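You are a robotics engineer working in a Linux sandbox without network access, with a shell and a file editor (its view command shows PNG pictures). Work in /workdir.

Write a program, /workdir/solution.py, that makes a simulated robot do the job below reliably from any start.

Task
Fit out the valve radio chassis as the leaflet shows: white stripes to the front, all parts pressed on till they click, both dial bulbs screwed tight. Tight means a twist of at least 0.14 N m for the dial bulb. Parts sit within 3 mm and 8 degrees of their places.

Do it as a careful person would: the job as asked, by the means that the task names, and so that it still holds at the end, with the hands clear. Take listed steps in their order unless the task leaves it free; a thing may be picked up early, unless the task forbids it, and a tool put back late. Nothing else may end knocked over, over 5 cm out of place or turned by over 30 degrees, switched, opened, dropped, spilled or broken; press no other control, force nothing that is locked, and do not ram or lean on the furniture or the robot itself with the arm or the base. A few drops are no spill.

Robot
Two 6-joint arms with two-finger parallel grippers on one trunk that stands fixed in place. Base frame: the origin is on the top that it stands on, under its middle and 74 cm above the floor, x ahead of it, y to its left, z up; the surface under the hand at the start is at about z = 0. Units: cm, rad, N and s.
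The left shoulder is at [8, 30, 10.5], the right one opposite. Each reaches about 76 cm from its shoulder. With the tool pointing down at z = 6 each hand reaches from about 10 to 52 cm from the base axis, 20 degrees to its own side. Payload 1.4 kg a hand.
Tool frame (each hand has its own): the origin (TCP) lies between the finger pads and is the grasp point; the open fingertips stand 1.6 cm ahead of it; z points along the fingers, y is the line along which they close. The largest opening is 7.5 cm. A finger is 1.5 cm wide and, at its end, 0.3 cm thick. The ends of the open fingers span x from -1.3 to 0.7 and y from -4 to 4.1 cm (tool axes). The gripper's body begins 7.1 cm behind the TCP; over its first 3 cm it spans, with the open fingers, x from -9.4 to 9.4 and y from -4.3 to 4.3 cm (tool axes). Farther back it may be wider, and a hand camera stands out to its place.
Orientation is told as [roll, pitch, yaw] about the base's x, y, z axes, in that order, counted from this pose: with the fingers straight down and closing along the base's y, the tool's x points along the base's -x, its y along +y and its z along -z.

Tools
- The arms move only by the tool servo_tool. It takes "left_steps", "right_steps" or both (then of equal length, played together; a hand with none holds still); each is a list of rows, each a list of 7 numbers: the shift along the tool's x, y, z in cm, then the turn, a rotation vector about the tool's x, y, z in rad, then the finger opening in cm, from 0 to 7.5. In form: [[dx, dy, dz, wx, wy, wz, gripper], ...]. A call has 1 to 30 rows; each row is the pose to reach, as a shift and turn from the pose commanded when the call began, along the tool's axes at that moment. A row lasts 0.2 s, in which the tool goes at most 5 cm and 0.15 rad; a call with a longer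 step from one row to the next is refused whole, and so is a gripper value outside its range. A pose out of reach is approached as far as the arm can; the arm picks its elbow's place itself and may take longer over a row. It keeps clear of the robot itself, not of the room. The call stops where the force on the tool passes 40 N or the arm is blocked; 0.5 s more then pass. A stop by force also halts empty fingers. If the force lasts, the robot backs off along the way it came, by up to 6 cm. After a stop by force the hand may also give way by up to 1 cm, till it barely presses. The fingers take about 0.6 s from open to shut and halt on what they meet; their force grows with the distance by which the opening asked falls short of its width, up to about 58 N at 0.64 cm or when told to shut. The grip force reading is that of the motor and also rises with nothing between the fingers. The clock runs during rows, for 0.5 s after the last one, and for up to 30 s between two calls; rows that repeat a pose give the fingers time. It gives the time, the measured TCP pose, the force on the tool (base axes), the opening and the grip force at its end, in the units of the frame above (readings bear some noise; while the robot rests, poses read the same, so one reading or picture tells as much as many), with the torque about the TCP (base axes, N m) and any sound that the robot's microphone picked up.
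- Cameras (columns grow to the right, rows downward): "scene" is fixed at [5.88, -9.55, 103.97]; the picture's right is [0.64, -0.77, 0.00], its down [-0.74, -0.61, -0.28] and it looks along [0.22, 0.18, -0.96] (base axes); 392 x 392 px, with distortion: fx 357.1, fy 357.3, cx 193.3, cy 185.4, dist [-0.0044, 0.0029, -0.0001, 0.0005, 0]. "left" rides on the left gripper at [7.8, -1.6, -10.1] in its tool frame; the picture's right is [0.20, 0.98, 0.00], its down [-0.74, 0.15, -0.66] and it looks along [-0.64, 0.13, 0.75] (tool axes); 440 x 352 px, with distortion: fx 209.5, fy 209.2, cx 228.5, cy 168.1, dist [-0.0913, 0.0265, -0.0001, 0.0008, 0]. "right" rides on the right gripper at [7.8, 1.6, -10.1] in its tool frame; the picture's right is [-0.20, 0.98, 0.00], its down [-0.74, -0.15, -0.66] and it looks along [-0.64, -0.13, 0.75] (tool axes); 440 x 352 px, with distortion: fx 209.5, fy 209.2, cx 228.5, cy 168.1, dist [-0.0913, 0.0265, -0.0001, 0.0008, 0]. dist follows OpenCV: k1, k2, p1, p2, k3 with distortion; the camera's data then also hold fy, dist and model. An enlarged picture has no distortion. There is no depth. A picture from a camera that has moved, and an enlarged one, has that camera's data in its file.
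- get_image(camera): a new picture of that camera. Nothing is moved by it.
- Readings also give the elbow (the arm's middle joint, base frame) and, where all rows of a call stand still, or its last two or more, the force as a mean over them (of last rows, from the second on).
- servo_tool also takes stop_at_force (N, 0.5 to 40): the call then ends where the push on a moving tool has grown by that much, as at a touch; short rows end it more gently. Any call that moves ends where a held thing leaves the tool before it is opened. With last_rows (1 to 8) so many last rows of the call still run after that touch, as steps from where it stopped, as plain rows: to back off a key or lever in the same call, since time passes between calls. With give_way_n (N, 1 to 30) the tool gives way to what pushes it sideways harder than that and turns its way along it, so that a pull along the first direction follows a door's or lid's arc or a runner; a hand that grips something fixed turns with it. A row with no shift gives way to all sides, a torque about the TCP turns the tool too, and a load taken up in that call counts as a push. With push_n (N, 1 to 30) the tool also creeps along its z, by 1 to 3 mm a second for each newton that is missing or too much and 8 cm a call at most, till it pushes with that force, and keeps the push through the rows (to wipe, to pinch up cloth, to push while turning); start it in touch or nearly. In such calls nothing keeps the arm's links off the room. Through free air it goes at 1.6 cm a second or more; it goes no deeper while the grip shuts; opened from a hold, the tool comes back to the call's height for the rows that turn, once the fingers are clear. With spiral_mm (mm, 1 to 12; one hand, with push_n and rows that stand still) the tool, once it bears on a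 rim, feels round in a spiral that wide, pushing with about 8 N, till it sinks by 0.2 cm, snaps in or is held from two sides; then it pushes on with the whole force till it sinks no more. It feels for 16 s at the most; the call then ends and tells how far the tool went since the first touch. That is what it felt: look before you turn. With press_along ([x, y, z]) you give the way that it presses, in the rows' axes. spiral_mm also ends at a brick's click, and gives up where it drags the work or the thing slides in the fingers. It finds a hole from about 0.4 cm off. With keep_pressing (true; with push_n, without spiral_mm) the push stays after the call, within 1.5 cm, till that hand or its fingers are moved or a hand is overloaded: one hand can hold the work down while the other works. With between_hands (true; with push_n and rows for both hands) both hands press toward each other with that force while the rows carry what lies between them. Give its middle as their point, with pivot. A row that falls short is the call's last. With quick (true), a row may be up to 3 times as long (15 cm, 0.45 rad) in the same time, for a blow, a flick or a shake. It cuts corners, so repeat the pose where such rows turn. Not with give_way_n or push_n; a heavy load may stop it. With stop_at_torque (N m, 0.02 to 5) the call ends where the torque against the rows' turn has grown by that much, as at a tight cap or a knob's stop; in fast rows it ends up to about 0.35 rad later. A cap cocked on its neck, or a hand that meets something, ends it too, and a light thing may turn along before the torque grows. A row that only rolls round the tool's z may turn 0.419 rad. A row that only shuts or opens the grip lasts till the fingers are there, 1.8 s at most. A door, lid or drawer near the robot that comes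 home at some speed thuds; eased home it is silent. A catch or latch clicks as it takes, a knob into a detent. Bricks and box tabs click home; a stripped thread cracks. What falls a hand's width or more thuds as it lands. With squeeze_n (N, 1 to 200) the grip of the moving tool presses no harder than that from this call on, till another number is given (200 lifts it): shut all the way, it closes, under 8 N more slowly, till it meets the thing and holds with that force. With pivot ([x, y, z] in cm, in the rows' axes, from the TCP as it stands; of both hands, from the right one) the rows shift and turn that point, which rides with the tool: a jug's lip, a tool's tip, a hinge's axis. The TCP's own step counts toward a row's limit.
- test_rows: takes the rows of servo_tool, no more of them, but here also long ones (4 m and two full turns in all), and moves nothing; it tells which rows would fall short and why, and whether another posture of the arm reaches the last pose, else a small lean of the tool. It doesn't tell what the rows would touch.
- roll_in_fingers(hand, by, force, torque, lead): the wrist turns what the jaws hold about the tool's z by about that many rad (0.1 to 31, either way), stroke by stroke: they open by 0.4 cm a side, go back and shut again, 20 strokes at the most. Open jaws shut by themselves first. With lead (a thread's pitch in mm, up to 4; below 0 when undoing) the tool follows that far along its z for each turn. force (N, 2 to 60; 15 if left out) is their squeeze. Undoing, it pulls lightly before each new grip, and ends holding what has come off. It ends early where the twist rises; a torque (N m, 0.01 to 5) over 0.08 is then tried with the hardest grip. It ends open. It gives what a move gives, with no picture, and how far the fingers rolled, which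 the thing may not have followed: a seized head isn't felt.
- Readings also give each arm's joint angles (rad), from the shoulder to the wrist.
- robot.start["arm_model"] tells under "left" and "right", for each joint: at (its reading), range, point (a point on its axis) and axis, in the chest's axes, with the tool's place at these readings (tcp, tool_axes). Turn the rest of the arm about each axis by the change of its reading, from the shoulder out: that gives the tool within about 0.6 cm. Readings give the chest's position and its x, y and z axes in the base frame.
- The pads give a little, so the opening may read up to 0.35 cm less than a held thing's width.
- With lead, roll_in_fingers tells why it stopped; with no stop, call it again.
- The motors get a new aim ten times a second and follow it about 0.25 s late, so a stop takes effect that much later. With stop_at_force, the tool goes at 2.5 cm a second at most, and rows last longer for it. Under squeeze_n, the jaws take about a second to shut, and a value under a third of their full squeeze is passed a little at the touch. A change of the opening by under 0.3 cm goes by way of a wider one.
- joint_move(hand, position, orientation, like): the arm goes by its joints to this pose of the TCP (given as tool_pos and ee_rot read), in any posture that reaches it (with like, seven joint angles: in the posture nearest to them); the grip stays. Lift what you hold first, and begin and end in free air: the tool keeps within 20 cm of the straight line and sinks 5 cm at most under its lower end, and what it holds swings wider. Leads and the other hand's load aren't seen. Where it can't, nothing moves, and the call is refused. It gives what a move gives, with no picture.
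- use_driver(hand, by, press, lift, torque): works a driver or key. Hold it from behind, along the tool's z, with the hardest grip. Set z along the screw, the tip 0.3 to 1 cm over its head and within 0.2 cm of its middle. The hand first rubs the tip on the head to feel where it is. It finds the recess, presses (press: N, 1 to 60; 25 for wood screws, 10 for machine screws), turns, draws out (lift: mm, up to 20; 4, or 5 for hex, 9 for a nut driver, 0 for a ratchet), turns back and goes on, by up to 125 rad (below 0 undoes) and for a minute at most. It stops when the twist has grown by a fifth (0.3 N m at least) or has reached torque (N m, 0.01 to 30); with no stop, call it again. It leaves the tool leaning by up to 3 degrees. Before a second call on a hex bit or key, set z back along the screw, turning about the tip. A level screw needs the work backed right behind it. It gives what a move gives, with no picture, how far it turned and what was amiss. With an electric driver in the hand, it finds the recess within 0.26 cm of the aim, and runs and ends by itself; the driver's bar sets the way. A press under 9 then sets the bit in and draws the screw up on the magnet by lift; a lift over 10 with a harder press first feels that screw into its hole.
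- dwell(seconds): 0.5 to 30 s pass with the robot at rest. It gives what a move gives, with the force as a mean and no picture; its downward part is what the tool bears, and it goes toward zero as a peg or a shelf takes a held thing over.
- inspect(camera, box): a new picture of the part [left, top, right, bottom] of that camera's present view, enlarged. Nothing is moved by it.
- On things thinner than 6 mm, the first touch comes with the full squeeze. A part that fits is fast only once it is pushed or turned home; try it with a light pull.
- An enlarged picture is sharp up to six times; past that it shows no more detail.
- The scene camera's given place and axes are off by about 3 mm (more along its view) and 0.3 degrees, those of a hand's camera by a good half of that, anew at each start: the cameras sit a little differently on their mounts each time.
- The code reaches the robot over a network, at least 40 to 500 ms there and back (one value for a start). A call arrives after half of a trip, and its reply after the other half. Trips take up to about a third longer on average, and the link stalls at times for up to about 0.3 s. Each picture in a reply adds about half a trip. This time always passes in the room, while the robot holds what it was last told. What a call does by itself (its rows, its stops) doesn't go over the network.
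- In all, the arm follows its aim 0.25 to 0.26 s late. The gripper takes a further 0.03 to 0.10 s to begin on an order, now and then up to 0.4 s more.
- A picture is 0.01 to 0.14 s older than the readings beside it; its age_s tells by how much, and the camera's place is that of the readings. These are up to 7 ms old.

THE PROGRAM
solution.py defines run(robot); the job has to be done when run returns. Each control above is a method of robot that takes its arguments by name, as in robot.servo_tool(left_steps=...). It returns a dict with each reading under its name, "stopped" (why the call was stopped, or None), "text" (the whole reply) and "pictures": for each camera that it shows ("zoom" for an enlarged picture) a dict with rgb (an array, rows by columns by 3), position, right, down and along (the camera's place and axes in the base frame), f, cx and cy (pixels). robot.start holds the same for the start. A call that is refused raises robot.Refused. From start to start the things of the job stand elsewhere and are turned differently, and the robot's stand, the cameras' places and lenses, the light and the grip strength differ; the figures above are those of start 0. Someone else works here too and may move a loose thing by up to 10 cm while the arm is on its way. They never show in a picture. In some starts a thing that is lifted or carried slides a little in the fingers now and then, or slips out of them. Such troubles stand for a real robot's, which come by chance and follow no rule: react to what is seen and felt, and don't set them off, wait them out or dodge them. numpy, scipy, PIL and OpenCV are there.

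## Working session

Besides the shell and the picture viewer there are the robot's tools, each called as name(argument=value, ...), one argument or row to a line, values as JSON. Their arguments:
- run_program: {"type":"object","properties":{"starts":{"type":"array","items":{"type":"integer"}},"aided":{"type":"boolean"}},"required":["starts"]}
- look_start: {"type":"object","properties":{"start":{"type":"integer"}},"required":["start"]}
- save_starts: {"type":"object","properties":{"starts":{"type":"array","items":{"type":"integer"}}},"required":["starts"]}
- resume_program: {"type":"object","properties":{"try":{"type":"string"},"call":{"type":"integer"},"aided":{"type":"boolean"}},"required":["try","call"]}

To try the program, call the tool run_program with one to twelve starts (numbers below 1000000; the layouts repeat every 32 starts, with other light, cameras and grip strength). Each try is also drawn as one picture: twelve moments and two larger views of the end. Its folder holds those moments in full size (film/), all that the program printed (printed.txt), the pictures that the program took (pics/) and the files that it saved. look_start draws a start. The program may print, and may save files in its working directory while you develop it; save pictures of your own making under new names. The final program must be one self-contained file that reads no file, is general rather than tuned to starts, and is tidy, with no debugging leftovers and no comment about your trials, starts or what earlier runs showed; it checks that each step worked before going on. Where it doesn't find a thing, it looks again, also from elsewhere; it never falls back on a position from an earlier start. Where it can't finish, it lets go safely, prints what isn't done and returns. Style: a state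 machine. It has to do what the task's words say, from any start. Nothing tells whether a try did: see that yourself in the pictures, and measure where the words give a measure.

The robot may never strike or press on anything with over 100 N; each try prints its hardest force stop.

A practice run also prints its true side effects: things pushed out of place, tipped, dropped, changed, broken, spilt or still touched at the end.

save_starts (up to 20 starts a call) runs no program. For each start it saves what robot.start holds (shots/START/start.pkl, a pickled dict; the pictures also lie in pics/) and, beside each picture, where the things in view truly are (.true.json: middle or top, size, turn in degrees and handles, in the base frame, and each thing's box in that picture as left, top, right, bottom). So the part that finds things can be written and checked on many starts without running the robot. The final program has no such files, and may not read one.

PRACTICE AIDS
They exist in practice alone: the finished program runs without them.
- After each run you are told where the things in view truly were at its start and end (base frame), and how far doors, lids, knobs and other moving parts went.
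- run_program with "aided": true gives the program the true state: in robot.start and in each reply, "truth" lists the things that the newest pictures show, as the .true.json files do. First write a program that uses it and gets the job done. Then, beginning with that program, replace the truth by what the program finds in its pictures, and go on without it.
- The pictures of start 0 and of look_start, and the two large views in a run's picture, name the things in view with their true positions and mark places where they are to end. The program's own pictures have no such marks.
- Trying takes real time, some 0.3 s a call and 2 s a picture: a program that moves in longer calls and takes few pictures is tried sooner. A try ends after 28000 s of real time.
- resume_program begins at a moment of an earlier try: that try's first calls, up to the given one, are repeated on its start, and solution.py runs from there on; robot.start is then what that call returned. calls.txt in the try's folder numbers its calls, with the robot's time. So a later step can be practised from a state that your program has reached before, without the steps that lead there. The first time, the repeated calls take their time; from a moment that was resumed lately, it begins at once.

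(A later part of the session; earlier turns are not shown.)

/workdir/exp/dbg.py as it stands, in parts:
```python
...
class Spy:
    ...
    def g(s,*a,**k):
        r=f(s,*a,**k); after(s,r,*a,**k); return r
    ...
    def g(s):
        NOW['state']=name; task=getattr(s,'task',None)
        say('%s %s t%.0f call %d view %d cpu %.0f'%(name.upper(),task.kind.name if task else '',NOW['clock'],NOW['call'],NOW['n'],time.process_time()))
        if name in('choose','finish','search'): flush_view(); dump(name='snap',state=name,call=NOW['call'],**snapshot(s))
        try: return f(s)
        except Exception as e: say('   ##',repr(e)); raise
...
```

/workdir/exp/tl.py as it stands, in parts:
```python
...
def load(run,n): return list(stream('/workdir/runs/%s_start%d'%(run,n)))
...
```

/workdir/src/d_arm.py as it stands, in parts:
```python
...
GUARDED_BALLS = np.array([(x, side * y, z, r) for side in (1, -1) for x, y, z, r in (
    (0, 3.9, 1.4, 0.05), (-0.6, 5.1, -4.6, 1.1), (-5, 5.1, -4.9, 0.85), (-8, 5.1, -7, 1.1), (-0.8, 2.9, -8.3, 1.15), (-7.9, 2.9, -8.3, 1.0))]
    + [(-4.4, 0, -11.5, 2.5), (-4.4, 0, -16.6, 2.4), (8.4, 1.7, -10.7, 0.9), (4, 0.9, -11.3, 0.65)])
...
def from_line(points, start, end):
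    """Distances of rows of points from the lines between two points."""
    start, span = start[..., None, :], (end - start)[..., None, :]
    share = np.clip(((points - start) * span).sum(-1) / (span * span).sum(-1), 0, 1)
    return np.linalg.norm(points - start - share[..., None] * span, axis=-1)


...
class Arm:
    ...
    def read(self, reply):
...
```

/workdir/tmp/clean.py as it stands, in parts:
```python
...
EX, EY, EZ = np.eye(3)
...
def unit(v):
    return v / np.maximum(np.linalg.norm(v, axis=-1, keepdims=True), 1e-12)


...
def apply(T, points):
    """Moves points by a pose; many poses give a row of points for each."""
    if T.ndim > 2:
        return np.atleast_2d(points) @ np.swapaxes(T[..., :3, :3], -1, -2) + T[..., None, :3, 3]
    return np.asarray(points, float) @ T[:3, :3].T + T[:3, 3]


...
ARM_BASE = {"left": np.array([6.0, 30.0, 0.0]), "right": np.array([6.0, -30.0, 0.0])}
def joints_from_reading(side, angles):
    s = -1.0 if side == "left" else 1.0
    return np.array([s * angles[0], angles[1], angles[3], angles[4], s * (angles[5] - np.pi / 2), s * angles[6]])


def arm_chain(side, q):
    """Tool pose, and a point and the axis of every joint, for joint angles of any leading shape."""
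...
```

```bash
cd /workdir && cat src/f_bench.py
```

```text
# ---------------------------------------------------------------- what is known of the bench
TRUNK = [post_at(0, 0, 5.2, 0, 8), post_at(0, 0, 3.5, 0, 90)]
ARM_PLATES = [block_at(base - (4.0, 10.0, 0), base + (4.0, 10.0, 0.4)) for base in ARM_BASE.values()]
ROBOT_SOLIDS = Solids([hull_planes(np.vstack([r * circle(8) + (x, y, z) for z in (0, top)]))
                       for x, y, r, top in ((0, 0, 5.2, 8), (0, 0, 2.5, 90), (6, 30, 4.5, 14), (6, -30, 4.5, 14))])


class Thing:
    def __init__(self, kind, T):
        self.kind, self.T, self.fitted, self.stripe_seen = kind, T, False, False

    def middle(self):
        return apply(self.T, self.kind.middle)

    def upright(self):
        return self.T[2, 2] > 0.8

    def ends(self):
        return apply(self.T, [(0, 0, -self.kind.tail), (0, 0, self.kind.top)])


class Bench:
    def __init__(self):
        self.chassis, self.furniture, self.parts, self.surveyed = None, [], [], False
        self.mistakes, self.dropped = [], set()

    def things(self, skip=None):
        return [thing for thing in self.furniture + self.parts if thing is not skip]

    def bulk(self, skip=None):
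        bulk = TRUNK + ARM_PLATES + [piece for thing in self.things(skip) for piece in placed(thing.kind.bulk, thing.T)]
        if not self.surveyed:
            bulk.append(block_at((-40, -120, -20), (90, 120, 13)))
        if self.chassis is None:
            return bulk + [block_at((50, -120, 0), (90, 120, 30))]
        if not self.furniture:
            bulk += [piece for kind in FURNITURE for piece in placed(kind.bulk, self.chassis @ kind.usual)]
        beyond = [block_at((42, -120, 0), (60, 120, 90)), block_at((-16, -110, 0), (20, -51, 6)), block_at((-25, 42, 0), (42, 90, 3.0))]
        return bulk + placed(CHASSIS_BULK + beyond, self.chassis)

    def solids(self, skip=None, chassis=True):
        solids = ROBOT_SOLIDS + CHASSIS.solids.at(self.chassis) if chassis and self.chassis is not None else ROBOT_SOLIDS
        return Solids(solids.bodies + [body for thing in self.things(skip) for body in thing.kind.shape.solids.at(thing.T).bodies])

    def level(self, points, rim=0.0):
        """The height of the ground at these points, with the tops taken so much wider than they are."""
        heights = np.zeros(len(points))
        for T, (length, width, z) in [(self.chassis, (10.4, 16.4, DECK))] + [(f.T, f.kind.top) for f in self.furniture if f.kind.top]:
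            heights[(np.abs(apply(inv(T), points)[:, :2]) < (length + rim, width + rim)).all(1)] = z
        return heights

    def within(self, points):
        """Whether points lie on the part of the mat where the kit is laid out."""
        x, y = apply(inv(self.chassis), points)[:, :2].T
        return (points[:, 0] > -9) & (x < 41) & (y > -53) & (y < 42)

    def cells(self, step):
        """Points all over the open bench."""
        cells = apply(self.chassis, grid(-40, 40, -51, 38, step, 1.0))
        cells[:, 2] += self.level(cells)
        taken = Room(TRUNK + [post_at(*base[:2], 6.0, 0, 14) for base in ARM_BASE.values()]
                     + [piece for f in FURNITURE[:2] for piece in placed([block_at((0, -21, 0), (30, 21, 9))], self.chassis @ f.usual)])
        return cells[self.within(cells) & (taken.clearance(np.c_[cells, np.zeros(len(cells))]) > 0)]

    def free_for(self, kind, poses):
        """Whether such a part could be at these poses: nothing else is there, nor was it looked for there in vain."""
        bulk = TRUNK + placed(CHASSIS_BULK, self.chassis) + [piece for other in self.things() for piece in placed(other.kind.bulk, other.T)]
        bulk += [post_at(x, y, 1.5, 0, 20) for other, (x, y, _) in self.mistakes if other is kind]
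        return Room(bulk).clearance(moved_balls(poses, np.array([(0, 0, kind.top / 2, 0.0)])))[:, 0] > 0.3

    def plank_under(self, kind, T):
        """The plank in whose holes a part sits at this pose, if it does."""
        sits = T[2, 2] > 0.8 and abs(T[2, 3] - BOARD_TOP) < 0.6
        return next((thing for thing in self.furniture if sits and thing.kind is kind.holes[0]), None)

    def missing(self, kind):
        return KIT.count(kind) - sum(part.kind is kind for part in self.parts)


# ---------------------------------------------------------------- finding things in pictures
def seek_chassis(view):
    """The best match for the chassis anywhere before the robot."""
    places = grid(12, 44, -44, 60, 8)
    places = places[view.shows(places + DECK * EZ)]
    if not len(places):
        return Fit(np.eye(4))
    scale = view.focal[0] / np.linalg.norm(places - view.camera[:3, 3], axis=1).mean()
    guesses = [pose(rot_z(yaw), place) for place in places for yaw in (-0.15, -0.05, 0.05, 0.15)]
    fit = search_shape(CHASSIS, guesses, view, spread((9, 9, 0.3), (0.01, 0.01, 0.2)), np.clip(5 * scale, 15, 35), level=DECK, tries=6)
    fit.T = pose(rot_z(np.arctan2(fit.T[1, 0], fit.T[0, 0])), fit.T[:3, 3] * (1, 1, 0))
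    return fit


def seek_furniture(kind, views, bench):
    """Where a piece of furniture stands: first by its colours, then by its edges."""
    T, rng, blockers = bench.chassis @ kind.usual, np.random.default_rng(0), bench.solids()
    seen = [view.spot_matches(kind.shape.spots, T[None], blockers)[1].sum() for view in views]
    views = [views[k] for k in np.argsort(seen)[::-1][:8]]
    spots = kind.shape.spots
    swapped = np.c_[spots[:, :6], spots[0, 6:] + MAT - spots[:, 6:]]
    for size in (4.0, 3.0, 2.0, 1.0, 0.5):
        steps = np.vstack([np.zeros(3), size * rng.normal(size=(250, 3))])
        poses = T @ pose(rot_z(0.02 * steps[:, 2]), steps * (1, 1, 0))
        matches, weights = np.concatenate([view.spot_matches(spots, poses, Solids()) for view in views], -1)
        matches -= np.hstack([view.spot_matches(swapped, poses)[0] for view in views])
        T = poses[np.argmax((matches * weights).sum(1) / (weights.sum(1) + 10))]
    return fit_shape(kind.shape, T, views, spread((0.7, 0.7, 0.01), (0.001, 0.001, 0.02)), (8, 5, 3, 2), blockers, count=200).T


def white_balance(views, bench):
    """The gains at which one camera shows the mat in its usual colour."""
    cells, blockers = bench.cells(2), bench.solids()
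    cells = cells[bench.level(cells) == 0] * (1, 1, 0)
    colours = np.vstack([sample(view.rgb, view.project(cells)[0][None])[0][view.shows(cells, 4, blockers)] for view in views])
    ratios = colours / (colours.mean(1, keepdims=True) + 1) - np.array(MAT) / np.mean(MAT)
    colours = colours[np.abs(ratios).max(1) < 0.1]
    return (MAT / np.median(colours, 0)).astype(np.float32) if len(colours) > 30 else np.ones(3, np.float32)


def hunches(kind, view, bench, blockers, rests):
    """Poses at which a picture has the colours of such a part: for each of a few places, the likeliest ways to lie."""
    pixels = 2.0 * np.argwhere(view.paint(kind.colour)[::2, ::2] > 0.45)[:, ::-1]
    poses, ways = [np.zeros((0, 4, 4))], [np.zeros(0)]
    for way, (level, upright) in enumerate(rests if len(pixels) else []):
        rest = kind.rests(upright)
        height = level + apply(rest[0], kind.middle)[2]
        points = np.unique(np.rint(view.on_level(pixels, height) / 0.5), axis=0) * 0.5 * (1, 1, 0) + height * EZ
        points = points[bench.within(points)]
        points = points[(bench.level(points, 0.5) == min(level, DECK)) | (bench.level(points, -0.5) == min(level, DECK))]
        points = points[::len(points) // 1500 + 1]
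        points = points[view.shows(points, 4, blockers)]
        points = points[::len(points) * len(rest) // 5000 + 1] * (1, 1, 0) + level * EZ
        poses.append(shifted(rest, points[:, None]).reshape(-1, 4, 4))
        ways.append(np.tile(100 * way + np.arange(len(rest)) // 4, len(points)))
    poses, ways, chosen = np.concatenate(poses), np.concatenate(ways), []
    if len(poses):
        scores = colour_share(kind, poses, [view])
        centres = apply(poses, kind.middle)[:, 0]
        for _ in range(KIT.count(kind) + 2):
            near = np.flatnonzero((np.linalg.norm(centres - centres[np.argmax(scores)], axis=1) < 3.0) & (scores > 0.2))
            order = near[np.argsort(-scores[near])]
            chosen += list(poses[order[np.sort(np.unique(ways[order], return_index=True)[1])[:6]]])
            scores[near] = 0
    return chosen


def colour_share(kind, poses, views, blockers=None):
    """For each pose: how far the pictures have the part's colours there, and others round about."""
    total, seen = 0.0, 1.0
    size = np.hypot(kind.radius, max(kind.middle[2], kind.top - kind.middle[2])) + 0.5
    for view in views:
        matches, weights = view.spot_matches(kind.shape.spots, poses, blockers)
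        centres, depth = view.project(apply(poses, kind.middle)[:, 0])
        ring = centres[:, None] + (size * view.focal[0] / np.maximum(depth, 1))[:, None, None] * circle(12)[:, :2]
        halo = sample(view.paint(kind.colour), ring).mean(1, keepdims=True)
        total, seen = total + ((matches - 0.7 * halo) * weights).sum(1), seen + weights.sum(1)
    return total / seen


def resting(T, shift, tilt=0.02):
    """The covariance of a part that rests on something, known to so many centimetres."""
    turn = 0.3 * shift if abs(T[2, 2]) < 0.9 else 0.6 * shift
    return spread((shift, shift, 0.1 + 3 * tilt), (tilt, tilt, turn))


def appraise(kind, fit, view, blockers):
    """Makes a fit's score count the part's colours too; tells what share of it is in sight."""
    matches, weights = view.spot_matches(kind.shape.spots, fit.T[None], blockers)
    facing = view.facing(kind.shape.spots, fit.T[None])
    fit.score *= min(1.3 * (matches * weights).sum() / (weights.sum() + 0.3), 1.0)
    return weights.sum() / (facing[facing > 0.2].sum() + 1e-6)


def confirm(kind, T, views, blockers):
    """Fits a part to the pictures that show it best, and scores how far they bear it out."""
    middle = apply(T, kind.middle)
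    views = [view for view in views if view.shows(middle[None], 12, blockers)[0]]
    views = sorted(views, key=lambda view: np.linalg.norm(view.camera[:3, 3] - middle) ** 2 / (view.camera[2, 3] - middle[2]))
    steps, weights, scores = [np.zeros(6)], [0.3], [1e-3]
    for view in views[:3]:
        fit = fit_shape(kind.shape, T, [view], resting(T, 0.5, 0.02 if T[2, 2] > 0.9 else 0.06), (5, 3, 2), blockers, count=150)
        weights.append(appraise(kind, fit, view, blockers) ** 2)
        steps.append(difference(fit.T, T))
        scores.append(fit.score)
        if sum(weights) > 1.4 and max(scores) < 0.05:
            break
    return Fit(nudged(T, np.average(steps, 0, np.multiply(weights, np.square(scores)))), score=np.average(scores, 0, weights))


def candidates(kind, views, bench, anywhere):
    """Fits of a kind of part to the pictures, where such parts are usually laid out or anywhere."""
    blockers, (plank, places, rests) = bench.solids(), USUAL[kind]
    if anywhere:
        levels = (0.0, BOARD_TOP, DECK, SOCKET_TOP) if kind in bench.dropped else (0.0, BOARD_TOP)
        rests = [(level, upright) for level in levels for upright in (True, False)[not kind.stands or level == SOCKET_TOP:]]
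    guesses = [thing.T @ pose(p=(x, y, BOARD_TOP)) for thing in bench.furniture if thing.kind is plank for x, y in places]
    guesses = np.array(guesses + [T for view in views for T in hunches(kind, view, bench, blockers, rests)]).reshape(-1, 4, 4)
    if not len(guesses):
        return []
    shares, middles = colour_share(kind, guesses, views, blockers), apply(guesses, kind.middle)[:, 0]
    shares[:len(places)] += 0.1 if rests else 1.0
    shares[~bench.free_for(kind, guesses)] = -1
    found, wanted = [], bench.missing(kind)
    while shares.max() > 0.05 and len(found) < wanted + 4 and sum(fit.score > 0.3 for fit in found) < wanted:
        near = np.flatnonzero(np.linalg.norm(middles - middles[np.argmax(shares)], axis=1) < 3.0)
        tried = []
        for T in guesses[near[np.argsort(-shares[near])]]:
            if len(tried) < 4 and all(abs(T[2, 3] - U[2, 3]) > 0.3 or T[:3, 2] @ U[:3, 2] < 0.8 for U in tried):
                tried.append(T)
        found.append(max((confirm(kind, T, views, blockers) for T in tried), key=lambda fit: fit.score))
        found[-1].score += 0 if rests else 0.15
        shares[near] = -1
    return found


def seek_parts(views, bench, anywhere=False):
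    """Adds to the bench the missing parts that the pictures show: first the plain cases, then those that are left."""
    for least in (0.33, 0.2) if anywhere else (0.33, 0.14):
        found = [(kind, fit) for kind in filter(bench.missing, KINDS) for fit in candidates(kind, views, bench, anywhere)]
        for kind, fit in sorted(found, key=lambda pair: -pair[1].score):
            if fit.score > least and bench.missing(kind) and bench.free_for(kind, fit.T[None])[0]:
                bench.parts.append(Thing(kind, fit.T))


def levelled(kind, T):
    """The same pose of a lying part, turned about its axis as its symmetry allows till its x points down."""
    if T[2, 2] > 0.8:
        return T
    turn = np.arctan2(-T[2, 1], -T[2, 0])
    return T @ pose(rot_z(np.pi * np.rint(turn / np.pi) if kind.turns == 2 else turn))


def locate(part, view, bench, doubt):
    """Finds a part in a close picture: as it is thought to rest or, failing that, in any other way about there."""
    kind, T, blockers, room = part.kind, part.T, bench.solids(part), Room(bench.bulk(part))
    reach = min(1.6 * view.focal[0] / np.linalg.norm(part.middle() - view.camera[:3, 3]), 90)

    def best(groups, tilt):
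        fits = [search_shape(kind.shape, guesses, view, doubt + resting(guesses[0], 0.8, tilt), reach, blockers, count=300) for guesses in groups]
        for fit in fits:
            appraise(kind, fit, view, blockers)
            if fit.T[2, 2] < 0.8 and room.clearance(np.r_[apply(fit.T, kind.top / 2 * EZ), kind.lying[2, 3]]) < -0.45:
                fit.score *= 0.6
        return max(fits, key=Fit.merit)

    turned = shifted(pose(rot_z((np.arange(24) - 6) * np.pi / 12)) @ shifted(T, -part.middle()), part.middle())
    same = [[T]] if part.upright() else np.split(turned, 2)
    fit = best(same, 0.02)
    if fit.score < 0.3:
        ground = max(part.ends()[:, 2].min() - (0 if part.upright() else kind.lying[2, 3]), 0)
        others = shifted(kind.rests(not part.upright()), part.middle() * (1, 1, 0) + ground * EZ)
        other = best(same + np.array_split(others, min(len(others), 2)), 0.2)
        fit = other if other.merit() > 1.2 * fit.merit() else fit
    return fit


def stripe_turn(part, view, blockers):
    """By how much the stripe of a standing part is turned from where it is thought to be; None if it doesn't show."""
    turns = np.arange(120) * np.pi / 60
    poses, spots = part.T @ pose(rot_z(turns)), part.kind.stripe
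    points = apply(poses, spots[:, :3])
    seen = view.shows(points.reshape(-1, 3), 4, blockers).reshape(len(turns), -1) & (view.facing(spots, poses) > 0.2)
    white = (sample(view.rgb, view.project(points)[0]) * view.gain).min(-1)
    steps = white - np.maximum(np.roll(white, 7, 0), np.roll(white, -7, 0))
    votes = np.where(seen.sum(1) >= 2, np.where(seen, steps, np.inf).min(1), 0)
    votes = sum(np.roll(votes, k) for k in (-1, 0, 1)) / 3
    return turns[np.argmax(votes)] if votes.max() > 30 else None
```

```bash
cd /workdir && cat exp/dbg.py exp/x.py exp/sum.py; cat exp/tl.py; python exp/sum.py 022 6 | tail -12
```

```text
# ---- development logging
import pickle,time,sys
np.set_printoptions(precision=2,suppress=True,linewidth=190)
OUT=open('out.txt','w',buffering=1); LOGF=open('log.pk','wb'); NOW=dict(clock=0,n=0,state='',view=None,truth=None,call=0)
def say(*a): print(*a,file=OUT)
def dump(**d): pickle.dump(d,LOGF); LOGF.flush()
def deg(d): return np.asarray(d)*[1,1,1,57.3,57.3,57.3]
def snapshot(f):
    b=f.bench
    return dict(chassis=b.chassis,furniture=[(FURNITURE.index(t.kind),t.T) for t in b.furniture],parts=[(t.kind.name,t.T,t.fitted) for t in b.parts],
                arms=[dict(errors=a.errors,doubt=a.doubt,joints=a.joints,gain=a.gain,width=a.width) for a in f.arms])
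def flush_view():
    if NOW['view']:
        v,d=NOW['view']; NOW['view']=None
        dump(name=d.pop('state'),png=cv2.imencode('.png',v.rgb)[1],camera=v.camera,focal=v.focal,centre=v.centre,dist=v.dist,blockers=v.blockers.bodies,gain=v.gain,**d)
class Spy:
    def __init__(s,robot): s.robot=robot; s.start=robot.start; s.Refused=robot.Refused
    def __getattr__(s,name):
        def call(**kw):
            flush_view(); r=getattr(s.robot,name)(**kw); NOW['call']+=1; NOW['clock']=r.get('clock',NOW['clock'])
            if name in('get_image','inspect'): NOW['truth']=r.get('truth')
            extra=[l for l in r['text'].split('\n') if l and not l.startswith(('clock','left_','right_','chest','pictur','left joints','right joints','truth'))] if name not in('get_image','inspect','test_rows') else 0
            if 'left_joint angles' in r: dump(name='call',call=NOW['call'],what=name,state=NOW['state'],kw=kw,r={k:v for k,v in r.items() if k not in('pictures','truth','text')})
            extra=extra and [l for l in extra if 'joints allow' not in l and 'stops so far' not in l]
            if extra: say('      !',NOW['clock'],extra)
            return r
        return call
_look=Arm.look
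def look(s,*a,**k):
    v=_look(s,*a,**k); NOW['n']+=1; NOW['view']=(v,dict(state=NOW['state'],n=NOW['n'],side=s.side,joints=s.joints,truth=NOW['truth'],fits=[])); return v
Arm.look=look
_learn=Arm.learn
def learn(s,fit,T,*a):
    say('      learn %.2f n%d s%.1f'%(fit.score,fit.count,fit.surprise),deg(difference(fit.T,T))); return _learn(s,fit,T,*a)
Arm.learn=learn
_route=route
def route(arm,room,goal,*a):
    r=_route(arm,room,goal,*a)
    if r is None: say('      no route',arm.side,arm.joints,goal); dump(name='noroute',side=arm.side,joints=arm.joints,goal=goal,args=a,errors=arm.errors,room=room.__dict__)
    return r
_sc=Fitter.sight_chassis
def sc(s,*a,**k):
    r=_sc(s,*a,**k)
    if not r: say('      chassis not seen, view',NOW['n'])
    return r
Fitter.sight_chassis=sc
def tilt(T): return np.degrees([np.arctan2(T[1,0],T[0,0]),np.arccos(np.clip(T[2,2],-1,1))])
def wrap(cls,name,after):
    f=getattr(cls,name)
    def g(s,*a,**k):
        r=f(s,*a,**k); after(s,r,*a,**k); return r
    setattr(cls,name,g)
def off(s):
    d=deg(difference(s.arm.hand()@s.hold,s.target())); return 'off %s F %s w %.2f'%(d,s.arm.force,s.arm.width)
wrap(Fitter,'lower',lambda s,r,*a,**k: say('    lower',np.array(a),off(s)) if len(a)>1 else 0)
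wrap(Fitter,'align',lambda s,r,*a: say('    align',np.array(a),off(s)))
wrap(Fitter,'stir',lambda s,r,*a: say('    stir',np.array(a),off(s)))
wrap(Fitter,'sight_load',lambda s,r,v: (say('    load',deg(difference(s.hold,s.first_hold))),NOW['view'] and NOW['view'][1]['fits'].append((s.part.kind.name,s.arm.hand()@s.hold))))
wrap(Fitter,'sight_thing',lambda s,r,t,*a: (say('    thing',t.kind.name,r,t.T[:3,3],tilt(t.T)),NOW['view'] and NOW['view'][1]['fits'].append((t.kind.name,t.T))))
wrap(Fitter,'sight_chassis',lambda s,r,*a: NOW['view'] and NOW['view'][1]['fits'].append(('chassis',s.bench.chassis)))
wrap(Fitter,'follow_chassis',lambda s,r: say('    follow chassis',r,s.bench.chassis[:3,3]))
wrap(Fitter,'sits',lambda s,r,v,w: (say('    sits',r),NOW['view'] and NOW['view'][1]['fits'].append((s.part.kind.name,s.part.T))))
wrap(Fitter,'plan_for',lambda s,r,part,seat: say('    plan',part.kind.name,'cost %.2f'%r.cost,'stops' if r.stops else 'direct',len(r.starts.cost),len(r.seats.cost)))
wrap(Fitter,'approach',lambda s,r: say('    pick',s.arm.side,s.grip_number,'of',len(s.course.grips.exact),'z',(s.part.T@s.course.grips.tools[s.grip_number])[:3,2]))
wrap(Fitter,'carry',lambda s,r: say('    goal',s.seated,s.plank and s.plank.kind.name,s.target()[:3,3],tilt(s.target()),'q',s.arm.joints))
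wrap(Fitter,'come_down',lambda s,r,q,o: say('    down',deg(difference(s.arm.hand(),s.arm.hand(q))),s.arm.force))
wrap(Fitter,'press',lambda s,r: say('    pressed',s.arm.snapped,off(s)))
wrap(Fitter,'check',lambda s,r: s.task.done or say('    FAILED',s.task.kind.name))
wrap(Fitter,'survey',lambda s,r: [say('    found',t.kind.name,t.T[:3,3],tilt(t.T)) for t in s.bench.things()])
wrap(Arm,'grip',lambda s,r,*a: say('    grip',a,s.width))
wrap(Arm,'glide',lambda s,r,path,speed,push=0,*a,**k: say('    twist %.2f'%s.twist,'z %.2f'%s.hand()[2,3]) if NOW['state']=='screw' and push else 0)
_fit_shape=fit_shape
def fit_shape(shape,*a,**k):
    r=_fit_shape(shape,*a,**k); who=sys._getframe(1).f_code.co_name
    if who in('sight_load','sits'): say('      %s %.2f n%d s%.1f'%(who,r.score,r.count,r.surprise),deg(difference(r.T,a[0])))
    return r
_search_shape=search_shape
def search_shape(shape,*a,**k):
    r=_search_shape(shape,*a,**k); who=sys._getframe(1).f_code.co_name
    if who!='sight_chassis' or r.score<.33 or r.surprise>2.3: say('      search %s %.2f n%d s%.1f'%(who,r.score,r.count,r.surprise),'view',NOW['n'])
    return r
_stripe_turn=stripe_turn
def stripe_turn(*a):
    r=_stripe_turn(*a); say('    stripe',r,'view',NOW['n']); return r
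def spy_state(name):
    f=getattr(Fitter,name)
    def g(s):
        NOW['state']=name; task=getattr(s,'task',None)
        say('%s %s t%.0f call %d view %d cpu %.0f'%(name.upper(),task.kind.name if task else '',NOW['clock'],NOW['call'],NOW['n'],time.process_time()))
        if name in('choose','finish','search'): flush_view(); dump(name='snap',state=name,call=NOW['call'],**snapshot(s))
        try: return f(s)
        except Exception as e: say('   ##',repr(e)); raise
    setattr(Fitter,name,g)
for st in State:
    if hasattr(Fitter,st.name.lower()): spy_state(st.name.lower())
def run(robot):
    f=Fitter(Spy(robot)); import os; n=int(os.getcwd().split('start')[-1])
    if n in ONLY: f.tasks=[t for t in f.tasks if any(w in t.kind.name for w in ONLY[n].split())]
    try: f.run()
    finally: flush_view()
MOST_MISHAPS=10; ONLY={}
wrap(Arm,'allowed',lambda s,r,q: say('    allowed',r,'%.1f'%guard_gap(s.side,q),q) if guard_gap(s.side,q)<=1 else 0)
wrap(Fitter,'release',lambda s,r: say('    DONE',s.task.kind.name) if s.task.done else 0)
wrap(Fitter,'screw',lambda s,r: say('    DONE',s.task.kind.name) if s.task.done else 0)
wrap(Fitter,'grip',lambda s,r: say('    lifted F',s.arm.force))
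wrap(Fitter,'search',lambda s,r: say('    missing',[k.name for k in set(KIT) if s.bench.missing(k)]))

ONLY=dict.fromkeys(range(100),'block capacitor bulb')
"""sum.py RUN [starts]: one line per task"""
import sys,glob,re
runs=sorted(glob.glob('/workdir/runs/%s_start*'%sys.argv[1]),key=lambda r:int(r.split('start')[-1]))
want=[a for a in sys.argv[2:] if a.isdigit()]; allt='all' in sys.argv
AB=dict(INSPECT='i',PLAN='',APPROACH='a',GRIP='g',CARRY='',SET_DOWN='d',INSERT='n',PRESS='p',RELEASE='',SCREW='w',CHECK='',RECOVER='R',SEARCH='S',PUT_BY='B',CHOOSE=' ',FINISH='F')
for r in runs:
    n=r.split('start')[-1]
    if want and n not in want: continue
    out=[];cur=None;t=0
    for l in open(r+'/out.txt'):
        m=re.match(r'([A-Z_]+) (.*?) ?t(\d+) call (\d+) view (\d+) cpu (\d+)',l)
        if m:
            st,name,t=m.group(1),m.group(2),int(m.group(3)); cpu=m.group(6)
            if st not in('CHOOSE','FINISH','CHECK') and name and (cur is None or cur['name']!=name or cur['done']): cur=dict(name=name,t=t,s='',done=0,call=m.group(4)); out.append(cur)
            if cur and not cur['done']: cur['s']+=AB.get(st,''); cur['e']=t
        elif cur is None: 
            if 'missing' in l and '[]' not in l: print('  ',l.strip())
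        elif l.startswith('    DONE'): cur['done']=1
        elif '##' in l: cur['s']+='{%s}'%re.sub(r"Mishap|[()\"']|the |stopped in row \d+ \w+ hand: |; .*|"+cur['name'],'',l.strip()[3:])[:34]
        elif l.startswith('    stir'): cur['s']+='~'
        elif 'FAILED' in l: cur['s']+='X'
        elif 'no route' in l: cur['s']+='r'
        elif 'allowed False' in l: cur['s']+='!'
        elif 'thing' in l and 'False' in l: cur['s']+='?'
        elif 'follow chassis' in l: cur['s']+='C'
        elif l.startswith('    missing') and '[]' not in l: cur['s']+='M'
    plain=lambda c:c['done'] and re.fullmatch(r'iagn~?p|iagn~ w',c['s'].strip())
    print('%s: t%d cpu%s done %d/%d'%(n,t,cpu,sum(c['done'] for c in out),len(out)),' '.join('%s%s'%(c['e']-c['t'],'~'*c['s'].count('~')) for c in out if plain(c)))
    for c in out:
        if not plain(c): print('    %s %s @%d %ds: %s'%('ok ' if c['done'] else 'BAD',c['name'],c['t'],c['e']-c['t'],re.sub(r'r{4,}','r+',c['s'].strip())[:260]))
exec(open('/workdir/dev.py').read()); load_src()
KN={k.name:k for k in KIT}
class Rb: start=pickle.load(open('/workdir/shots/0/start.pkl','rb'))
arms=[Arm(Rb,s) for s in('left','right')]
def restore(d):
    b=Bench(); b.chassis=d['chassis']; b.surveyed=True; b.furniture=[Thing(FURNITURE[i],T) for i,T in d['furniture']]; b.parts=[Thing(KN[k],T) for k,T,_ in d['parts']]
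    for p,(_,_,f) in zip(b.parts,d['parts']): p.fitted=bool(f)
    for a,s in zip(arms,d.get('arms',[])): a.errors,a.doubt,a.joints,a.gain,a.width=s['errors'],s['doubt'],s['joints'],s['gain'],s['width']; a.aim=a.joints
    return b
def load(run,n): return list(stream('/workdir/runs/%s_start%d'%(run,n)))
def snap(L,call): return restore([d for d in L if d['name']=='snap' and d['call']<=call][-1])
def view(L,n): return toview([d for d in L if d.get('n')==n and 'png' in d][0])
def callpath(L,c):
    C=[d for d in L if d['name']=='call']; k=[i for i,d in enumerate(C) if d['call']==c][0]; d=C[k]
    side=[s for s in('left','right') if s+'_steps' in d['kw']][0]; rows=np.array(d['kw'][side+'_steps'])
    T=pose_from_reading(side,C[k-1]['r'])@pose(rot(rows[:,3:6]),rows[:,:3]); return arms[side=='right'],inverse(side,T)[0],rows[:,6],d
def tilt(T): return np.degrees([np.arctan2(T[1,0],T[0,0]),np.arccos(np.clip(T[2,2],-1,1))]).round(0)
NAMES=['f%d'%(i//2) for i in range(2*len(FINGER_BALLS))]+['body%d'%i for i in range(len(BODY_BALLS))]+['cam%d'%i for i in range(3)]+['yawm','wrist','f25','f50','f75','elbow','guard']
def save(ims,c=2,path='/workdir/tmp/s.png'):
    h,w=ims[0].shape[:2]; ims=[cv2.resize(i,(w,h)) for i in ims]
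    while len(ims)%c: ims.append(ims[0]*0)
    cv2.imwrite(path,np.vstack([np.hstack(ims[i:i+c]) for i in range(0,len(ims),c)]))
6: t1249 cpu166 done 4/6 83~ 42~
    BAD orange block @558 194s: ia!g!d iagd iar+{no way to take hold of }R iar+{no way to take hold of }R iar+{no way to take hold of }R iar+{no way to take hold of }R iar+{no way to take hold of }R
    ok  cream block @752 300s: iagd iagn~~p{arm fell short}Rn~~p{arm fell short}Rd iag{hand met something on its way down}R iagnp
    ok  capacitor @1061 101s: iagd iagnp
    BAD capacitor @1170 79s: iagnp{arm fell short}R{arm fell short}R{arm fell short}R{arm fell short}R{arm fell short}R{arm fell short}R{arm fell short}F{arm fell short}
```

```bash
cd /workdir && ./lg 022 6 1170 1235 'learn|sight_load|allowed' | cut -c1-330 | head -50
```

```text
CHECK t1170 c552 v80
INSPECT t1170 c552 v80 capacitor
 chassis not seen, view 81
 best 0.53 n285 s0.3 view 82
 best 0.45 n289 s0.5 view 82
 sight_thing 0.53 n285 s0.1 view 82
 thing capacitor True [8.75 49.99 1.53] [131.1 89.84]
 plan capacitor cost 2.52 direct 1825 529
APPROACH t1173 c555 v82
 sight_thing 0.61 n293 s0.4 view 83
 thing capacitor True [8.78 49.99 1.53] [153.86 89.37]
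 pick left 744 of 2208 z [0.55 -0.14 -0.83]
GRIP t1179 c557 v83
 down [-0. 0.02 -0.05 -0.12 -0.04 0.16] [-0.9 0.1 0.1]
 grip (0.0,) 2.88
 lifted F [-0.1 -0.3 -2.3]
CARRY t1190 c564 v83
 goal True None [32.24 39.09 5.92] [15. 0.] q [0.37 -0.65 2.45 0.44 0.08 0.05]
INSERT t1196 c565 v83
 load [0.03 0.02 -0.03 -0.09 0.35 0.11]
 align [1.75] off [-0.01 -0.02 1.74 0.03 -0.06 -0.19] F [-0.8 -0.1 0.5] w 2.88
 load [0.03 0.02 -0.04 -0.16 0.59 0.02]
 align [1.75] off [-0.08 0. 1.65 -0.07 0.07 0.02] F [-0.5 -1.2 -0.8] w 2.88
 lower [0.85 0.04 1.5 ] off [-0.05 -0.03 0.98 -0.03 -0.03 -0. ] F [0. -0.2 2.7] w 2.88
PRESS t1210 c576 v85
 ! 1218.5 ["left hand out of reach, approached as far as the arm can: row 3 (row 3: the arm would meet the robot's body; short by 0.5 cm and 0.017 rad)", 'heard: snap']
 ## Mishap('the arm fell short')
RECOVER t1218 c580 v85
RELEASE t1220 c581 v85
 grip (3.78,) 3.75
 ! 1223.5 ["left hand out of reach, approached as far as the arm can: row 1 (row 1: the arm would meet the robot's body; short by 0.3 cm and 0.017 rad)"]
 ## Mishap('the arm fell short')
RECOVER t1224 c584 v85
 grip (4.35,) 4.35
 ! 1228.6 ["left hand out of reach, approached as far as the arm can: row 3 (row 3: the arm would meet the robot's body; short by 0.2 cm and 0.052 rad)"]
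 ## Mishap('the arm fell short')
RECOVER t1229 c588 v85
 grip (4.949999999999999,) 4.92
 ! 1233.7 ["left hand out of reach, approached as far as the arm can: row 3 (row 3: the arm would meet the robot's body; short by 0.3 cm and 0.052 rad)"]
 ## Mishap('the arm fell short')
RECOVER t1234 c592 v85
 grip (5.52,) 5.48
 ! 1238.8 ["left hand out of reach, approached as far as the arm can: row 4 (row 4: the arm would meet the robot's body; short by 0.3 cm and 0.07 rad)"]
 ## Mishap('the arm fell short')
```

```bash
cd /workdir && for n in 1 3 5 6 13 15 16 17; do ls -l --time-style=full-iso runs/022_start$n/out.txt | awk '{print $7}' | cut -c1-8 | tr '\n' ' '; stat -c '%w' runs/022_start$n/out.txt | cut -c12-19 | tr '\n' ' '; grep -E '^[A-Z]' runs/022_start$n/out.txt | tail -1; done; grep -h -B6 -A3 'left the tool' runs/022_start13/out.txt | cut -c1-250 | head -30
```

```text
01:15:26 00:39:49 FINISH capacitor t1463 call 783 view 133 cpu 175
01:21:48 00:40:11 FINISH capacitor t1903 call 882 view 165 cpu 276
01:17:04 00:40:08 FINISH capacitor t1664 call 783 view 158 cpu 284
01:10:31 00:39:49 FINISH capacitor t1249 call 604 view 85 cpu 166
00:59:55 00:39:49 FINISH cream block t862 call 362 view 59 cpu 166
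00:46:53 00:40:10 FINISH dial bulb t266 call 97 view 27 cpu 61
01:15:48 00:40:10 FINISH cream block t1700 call 687 view 158 cpu 242
01:22:41 00:39:49 FINISH capacitor t1828 call 927 view 166 cpu 236
    twist 0.01 z 8.05
    grip (2.6,) 2.57
    grip (0.0, 45) 1.35
    twist -0.02 z 8.03
    grip (2.6,) 2.64
    grip (0.0, 45) 1.35
      ! 509.9 ['stopped in row 25 (right hand): the held thing left the tool; the commanded pose is now the measured one']
   ## Mishap('stopped in row 25 (right hand): the held thing left the tool; the commanded pose is now the measured one')
RECOVER dial bulb t510 call 205 view 31 cpu 61
    grip (1.36,) 1.4
    grip (7.5,) 7.46
--
SCREW dial bulb t518 call 211 view 31 cpu 61
      learn 0.67 n349 s1.1 [ 0.03 -0.07  0.01 -0.05 -0.03 -0.05]
      sits 0.30 n122 s0.2 [ 0.   -0.   -0.06  0.06 -0.03  0.03]
    sits True
    down [ 0.06  0.01  0.03  0.23  0.06 -0.02] [-1.5 -0.9  0.9]
    grip (0.0, 45) 1.34
      ! 536.3 ['stopped in row 14 (right hand): the held thing left the tool; the commanded pose is now the measured one']
   ## Mishap('stopped in row 14 (right hand): the held thing left the tool; the commanded pose is now the measured one')
RECOVER dial bulb t536 call 221 view 32 cpu 62
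    grip (1.36,) 1.41
    grip (7.5,) 7.45
```

```bash
cd /workdir && cat > exp/t80.py <<'E'
exec(open('/workdir/exp/tl.py').read())
def terms(side,q):
    T, points, axes = arm_chain(side, q)
    base, shoulder, elbow, wrist, centre = (points[..., k, :] for k in range(5))
    hand = apply(T, GUARDED_BALLS[:, :3] * (1, -1 if side == "left" else 1, 1))
    hand = np.concatenate([hand, np.stack([centre - 4.0 * axes[..., 4, :], wrist], -2)], -2)
    back = 0.73 * np.cross(unit(elbow - shoulder), axes[..., 1, :])
    out = np.maximum(np.abs(hand - ARM_BASE[side] - 0.85 * EX) - (1.05, 8.45, 4.65), 0)
    gaps = np.array([from_line(hand, 0 * EZ, 6.2 * EZ) - 4.9, from_line(hand, base, base + 10 * EZ) - 5.25,
            np.linalg.norm(out, axis=-1) - 2.7, from_line(hand, shoulder + back, elbow + back) - 5.7])-np.r_[GUARDED_BALLS[:, 3], 3.5, 4.45]
    return ' '.join('%.1f(%d)'%(g.min(),g.argmin()) for g in gaps),hand[14]-ARM_BASE[side]
import glob,re
for n in (1,3,5,6,13,15,16,17):
    L=load('022',n); txt=open('/workdir/runs/022_start%d/out.txt'%n).read()
    ts=[float(m.group(1)) for m in re.finditer(r"! ([\d.]+) \[.*would meet",txt)]
    for d in L:
        if d['name']=='call' and d['r']['clock'] in ts:
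            side=[s for s in('left','right') if s+'_steps' in d['kw']][0]; q=joints_from_reading(side,d['r'][side+'_joint angles'])
            print(n,d['r']['clock'],d['state'],side,q.round(2),*terms(side,q))
E
python exp/t80.py; grep -h "allowed" runs/022_start*/out.txt | sort | uniq | head -40
```

```text
6 878.2 press left [-1.4  -0.64  2.54  1.13 -0.86 -1.35] 11.8(14) 4.3(7) 2.6(14) 2.9(7) [ -1.682 -13.14    8.479]
6 937.3 press left [-1.42 -0.64  2.54  1.14 -0.87 -1.39] 11.7(14) 4.2(7) 2.6(14) 2.8(7) [ -1.804 -13.154   8.33 ]
6 1218.5 press left [ 0.38 -0.66  2.58  0.3   0.1   0.06] 33.1(14) 7.5(14) 9.0(14) 5.6(14) [13.111  3.669 10.408]
6 1223.5 release left [ 0.38 -0.63  2.63  0.44  0.1   0.06] 30.3(14) 4.0(14) 5.3(14) 2.2(14) [9.831 2.378 8.705]
6 1228.6 recover left [ 0.38 -0.64  2.63  0.44  0.11  0.07] 30.3(14) 4.0(14) 5.3(14) 2.2(14) [9.83  2.337 8.777]
6 1233.7 recover left [ 0.38 -0.64  2.63  0.44  0.12  0.07] 30.2(14) 4.0(14) 5.4(14) 2.2(14) [9.845 2.268 8.791]
6 1238.8 recover left [ 0.38 -0.64  2.63  0.43  0.12  0.06] 30.1(14) 3.9(14) 5.3(14) 2.2(14) [9.848 2.14  8.723]
6 1244.0 recover left [ 0.37 -0.65  2.63  0.44  0.13  0.06] 30.1(14) 3.9(14) 5.3(14) 2.1(14) [9.829 2.067 8.752]
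6 1249.3 recover left [ 0.37 -0.65  2.64  0.43  0.14  0.07] 30.1(14) 3.9(14) 5.3(14) 2.2(14) [9.834 2.07  8.688]
6 1253.5 finish left [ 0.37 -0.66  2.64  0.43  0.14  0.08] 30.0(14) 3.7(14) 5.1(14) 2.0(14) [9.675 2.09  8.625]
13 855.4 approach left [-1.4   0.7   1.36  1.16  0.73 -1.43] 3.3(7) 31.3(9) 25.4(9) 15.7(17) [ -6.177 -44.681  21.31 ]
    allowed False 0.7 [ 2.21 -1.06  2.9   0.56  0.37  0.37]
    allowed False 0.8 [ 2.2  -1.05  2.91  0.54  0.36  0.37]
    allowed False 0.9 [-1.25  0.19  2.44  0.94  0.61 -0.83]
    allowed False 1.0 [-1.26  0.18  2.45  0.94  0.62 -0.84]
    allowed True 0.5 [ 1.02  0.15  2.46  0.95 -0.63  0.89]
    allowed True 0.7 [ 1.8  -0.37  2.53  1.    0.01  1.74]
    allowed True 0.8 [-2.27  0.07  2.37  1.06 -0.31  0.67]
    allowed True 0.9 [-1.93 -0.3   2.49  0.95  0.03  1.46]
    allowed True 0.9 [-2.27  0.08  2.36  1.06 -0.31  0.66]
```

```bash
cd /workdir && grep -n -B14 'left the tool;' runs/022_start16/out.txt | cut -c1-200 | head -24; python exp/t78.py 022 13 right 200 206 | cut -c1-220; cat exp/t78.py
```

```text
184-    grip (2.6,) 2.64
185-    grip (0.0, 45) 1.33
186-    twist 0.05 z 8.15
187-    grip (2.6,) 2.54
188-    grip (0.0, 45) 1.33
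189-    twist 0.05 z 8.09
190-    grip (2.6,) 2.66
191-    grip (0.0, 45) 1.37
192-    twist 0.23 z 8.06
193-    grip (2.6,) 2.56
194-    grip (0.0, 45) 1.36
195-    twist 0.12 z 8.11
196-    grip (2.6,) 2.63
197-    grip (0.0, 45) 1.34
198:      ! 636.8 ['stopped in row 13 (right hand): the held thing left the tool; the commanded pose is now the measured one']
199:   ## Mishap('stopped in row 13 (right hand): the held thing left the tool; the commanded pose is now the measured one')
200-RECOVER dial bulb t637 call 243 view 35 cpu 68
201-    grip (1.32,) 1.29
202-    grip (7.5,) 7.52
203-CHOOSE dial bulb t646 call 249 view 35 cpu 69
204-SCREW dial bulb t646 call 249 view 35 cpu 69
205-      learn 0.68 n347 s0.7 [-0.03  0.01  0.    0.02 -0.07  0.02]
206-      sits 0.31 n121 s0.7 [ 0.01 -0.01 -0.2   0.09 -0.05  0.03]
207-    sits True
200 servo_tool screw 3 t 495.8 [0.983 0.393 1.532 1.201 0.012 1.339] [22.85, 2.65, 7.95] [0.1, 1.6, 0.9] 2.64 0.0 
201 servo_tool screw 23 t 501.1 [ 1.225  0.422  1.478  1.22   0.005 -1.318] [22.7, 3.65, 8.26] [0.3, 0.4, -0.4] 2.64 0.1 
202 servo_tool screw 1 t 501.9 [ 1.227  0.422  1.478  1.222  0.005 -1.319] [22.65, 3.65, 8.28] [1.5, 1.1, -1.0] 2.64 0.0 
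203 servo_tool screw 1 t 502.7 [ 1.229  0.421  1.478  1.223  0.003 -1.319] [22.59, 3.61, 8.36] [0.0, -0.3, -0.5] 2.64 0.1 
204 servo_tool screw 3 t 504.3 [ 1.227  0.415  1.484  1.222  0.002 -1.321] [22.6, 3.57, 8.42] [0.7, 1.9, 0.3] 1.35 41.4 
205 servo_tool screw 26 t 509.9 [0.974 0.408 1.499 1.203 0.049 1.223] [23.97, 2.33, 8.02] [-0.6, -1.7, -0.3] 0.0 0.4 stopped in row 25 (right hand): the held thing left the tool
206 servo_tool recover 2 t 510.9 [0.974 0.408 1.499 1.203 0.049 1.223] [23.97, 2.35, 8.02] [-0.7, -1.6, -0.5] 0.0 0.5 
exec(open('/workdir/exp/tl.py').read())
L=load(sys.argv[1],int(sys.argv[2])); s=sys.argv[3]
for d in L:
    if d['name']=='call' and int(sys.argv[4])<=d['call']<=int(sys.argv[5]):
        r=d['r']; print(d['call'],d['what'],d['state'],len(d['kw'].get(s+'_steps',[])),'t',r['clock'],joints_from_reading(s,r[s+'_joint angles']).round(3),r[s+'_tool_pos'],r[s+'_force'],r[s+'_gripper_width'],r[s+'_gripper_force'],(r['stopped'] or '')[:60])
```

```bash
cd /workdir && python exp/t78.py 022 6 left 575 592 | cut -c1-200; grep -n "out of reach" runs/022_start6/out.txt | head -2 | cut -c1-260; python - <<'E'
exec(open('/workdir/exp/tl.py').read())
L=load('022',6)
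for d in L:
    if d['name']=='call' and d['call'] in (579,580,583,584,588): print(d['call'],np.round(d['kw']['left_steps'],3)[:4])
E
```

```text
575 servo_tool insert 1 t 1206.4 [ 0.382 -0.674  2.505  0.37   0.1    0.066] [32.04, 39.02, 12.99] [-0.5, -1.2, -0.8] 2.88 54.0 
576 servo_tool insert 17 t 1210.5 [ 0.38  -0.675  2.532  0.34   0.098  0.065] [32.04, 38.98, 12.31] [0.0, -0.2, 2.7] 2.88 54.4 
577 servo_tool press 7 t 1212.6 [ 0.379 -0.661  2.539  0.333  0.098  0.063] [32.1, 38.95, 11.84] [-0.7, 1.2, 4.2] 2.88 54.0 
578 servo_tool press 8 t 1214.9 [ 0.38  -0.665  2.559  0.318  0.1    0.065] [31.99, 38.9, 11.34] [-0.9, -0.1, 8.3] 2.88 54.2 
579 servo_tool press 8 t 1217.2 [ 0.382 -0.667  2.574  0.309  0.1    0.061] [31.84, 38.89, 10.87] [0.5, 0.0, 9.6] 2.88 53.9 
580 servo_tool press 8 t 1218.5 [ 0.382 -0.665  2.58   0.305  0.101  0.063] [31.82, 38.85, 10.7] [-2.1, -0.4, 12.5] 2.88 54.0 
581 servo_tool recover 2 t 1219.7 [ 0.382 -0.665  2.58   0.305  0.101  0.063] [31.82, 38.85, 10.7] [-0.5, -0.6, 13.4] 2.88 54.9 
582 servo_tool release 1 t 1220.6 [ 0.382 -0.663  2.58   0.305  0.101  0.063] [31.82, 38.85, 10.7] [-1.2, 0.4, 12.2] 2.88 53.5 
583 servo_tool release 3 t 1222.3 [ 0.379 -0.634  2.63   0.435  0.096  0.065] [28.29, 37.45, 6.11] [0.0, -0.8, 2.4] 3.75 0.0 
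584 servo_tool release 30 t 1223.5 [ 0.379 -0.634  2.63   0.435  0.096  0.065] [28.29, 37.45, 6.11] [0.5, 0.7, 2.9] 3.75 0.0 
585 servo_tool recover 2 t 1224.6 [ 0.379 -0.634  2.63   0.436  0.096  0.065] [28.29, 37.45, 6.11] [0.5, 0.5, 3.1] 3.75 0.0 
586 servo_tool recover 1 t 1225.5 [ 0.379 -0.634  2.628  0.436  0.096  0.065] [28.29, 37.45, 6.11] [0.9, 0.2, 2.3] 3.75 0.2 
587 servo_tool recover 3 t 1227.0 [ 0.382 -0.635  2.628  0.438  0.11   0.066] [28.32, 37.31, 6.13] [0.4, -0.8, 3.1] 4.35 0.0 
588 servo_tool recover 27 t 1228.6 [ 0.382 -0.635  2.628  0.438  0.11   0.066] [28.32, 37.31, 6.13] [1.0, -0.9, 2.5] 4.35 0.1 
589 servo_tool recover 2 t 1229.7 [ 0.382 -0.635  2.628  0.438  0.11   0.066] [28.32, 37.31, 6.13] [1.7, -1.3, 2.3] 4.35 0.1 
590 servo_tool recover 1 t 1230.6 [ 0.382 -0.634  2.628  0.438  0.11   0.066] [28.32, 37.31, 6.13] [0.8, -0.3, 3.0] 4.35 0.0 
591 servo_tool recover 3 t 1232.1 [ 0.382 -0.635  2.628  0.438  0.122  0.066] [28.38, 37.12, 6.19] [0.7, -1.1, 4.1] 4.92 0.0 
592 servo_tool recover 26 t 1233.7 [ 0.382 -0.635  2.628  0.438  0.122  0.066] [28.38, 37.12, 6.19] [0.7, -1.3, 3.1] 4.92 0.0 
522:      ! 878.2 ["left hand out of reach, approached as far as the arm can: row 3 (row 3: the arm would meet the robot's body; short by 0.5 cm and 0.017 rad)"]
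546:      ! 937.3 ["left hand out of reach, approached as far as the arm can: row 2 (row 2: the arm would meet the robot's body; short by 0.3 cm and 0.017 rad)"]
579 [[ 0.249 -0.01   0.026  0.     0.008 -0.001  0.   ]
 [ 0.747 -0.029  0.073  0.001  0.025 -0.002  0.   ]
 [ 1.492 -0.06   0.127  0.002  0.051 -0.005  0.   ]
 [ 2.237 -0.092  0.164  0.003  0.076 -0.007  0.   ]]
580 [[ 0.228 -0.01   0.01   0.     0.008 -0.001  0.   ]
 [ 0.683 -0.03   0.023  0.001  0.025 -0.002  0.   ]
 [ 1.365 -0.062  0.03   0.002  0.051 -0.005  0.   ]
 [ 2.044 -0.094  0.021  0.003  0.076 -0.007  0.   ]]
583 [[ 0.   -0.    0.    0.    0.    0.    3.78]
 [ 0.   -0.    0.    0.    0.    0.    3.78]
 [ 0.   -0.    0.    0.    0.    0.    3.78]]
584 [[ 0.306 -0.019  0.006  0.001  0.01  -0.001  3.78 ]
 [ 0.916 -0.057  0.009  0.002  0.03  -0.003  3.78 ]
 [ 1.828 -0.116 -0.006  0.004  0.06  -0.006  3.78 ]
 [ 2.737 -0.177 -0.045  0.006  0.09  -0.009  3.78 ]]
588 [[-0.007 -0.041 -0.029  0.002 -0.01   0.001  4.35 ]
 [-0.037 -0.062 -0.089  0.002 -0.03   0.003  4.35 ]
 [-0.113 -0.067 -0.179 -0.    -0.06   0.006  4.35 ]
 [-0.195 -0.071 -0.266 -0.002 -0.091  0.009  4.35 ]]
```

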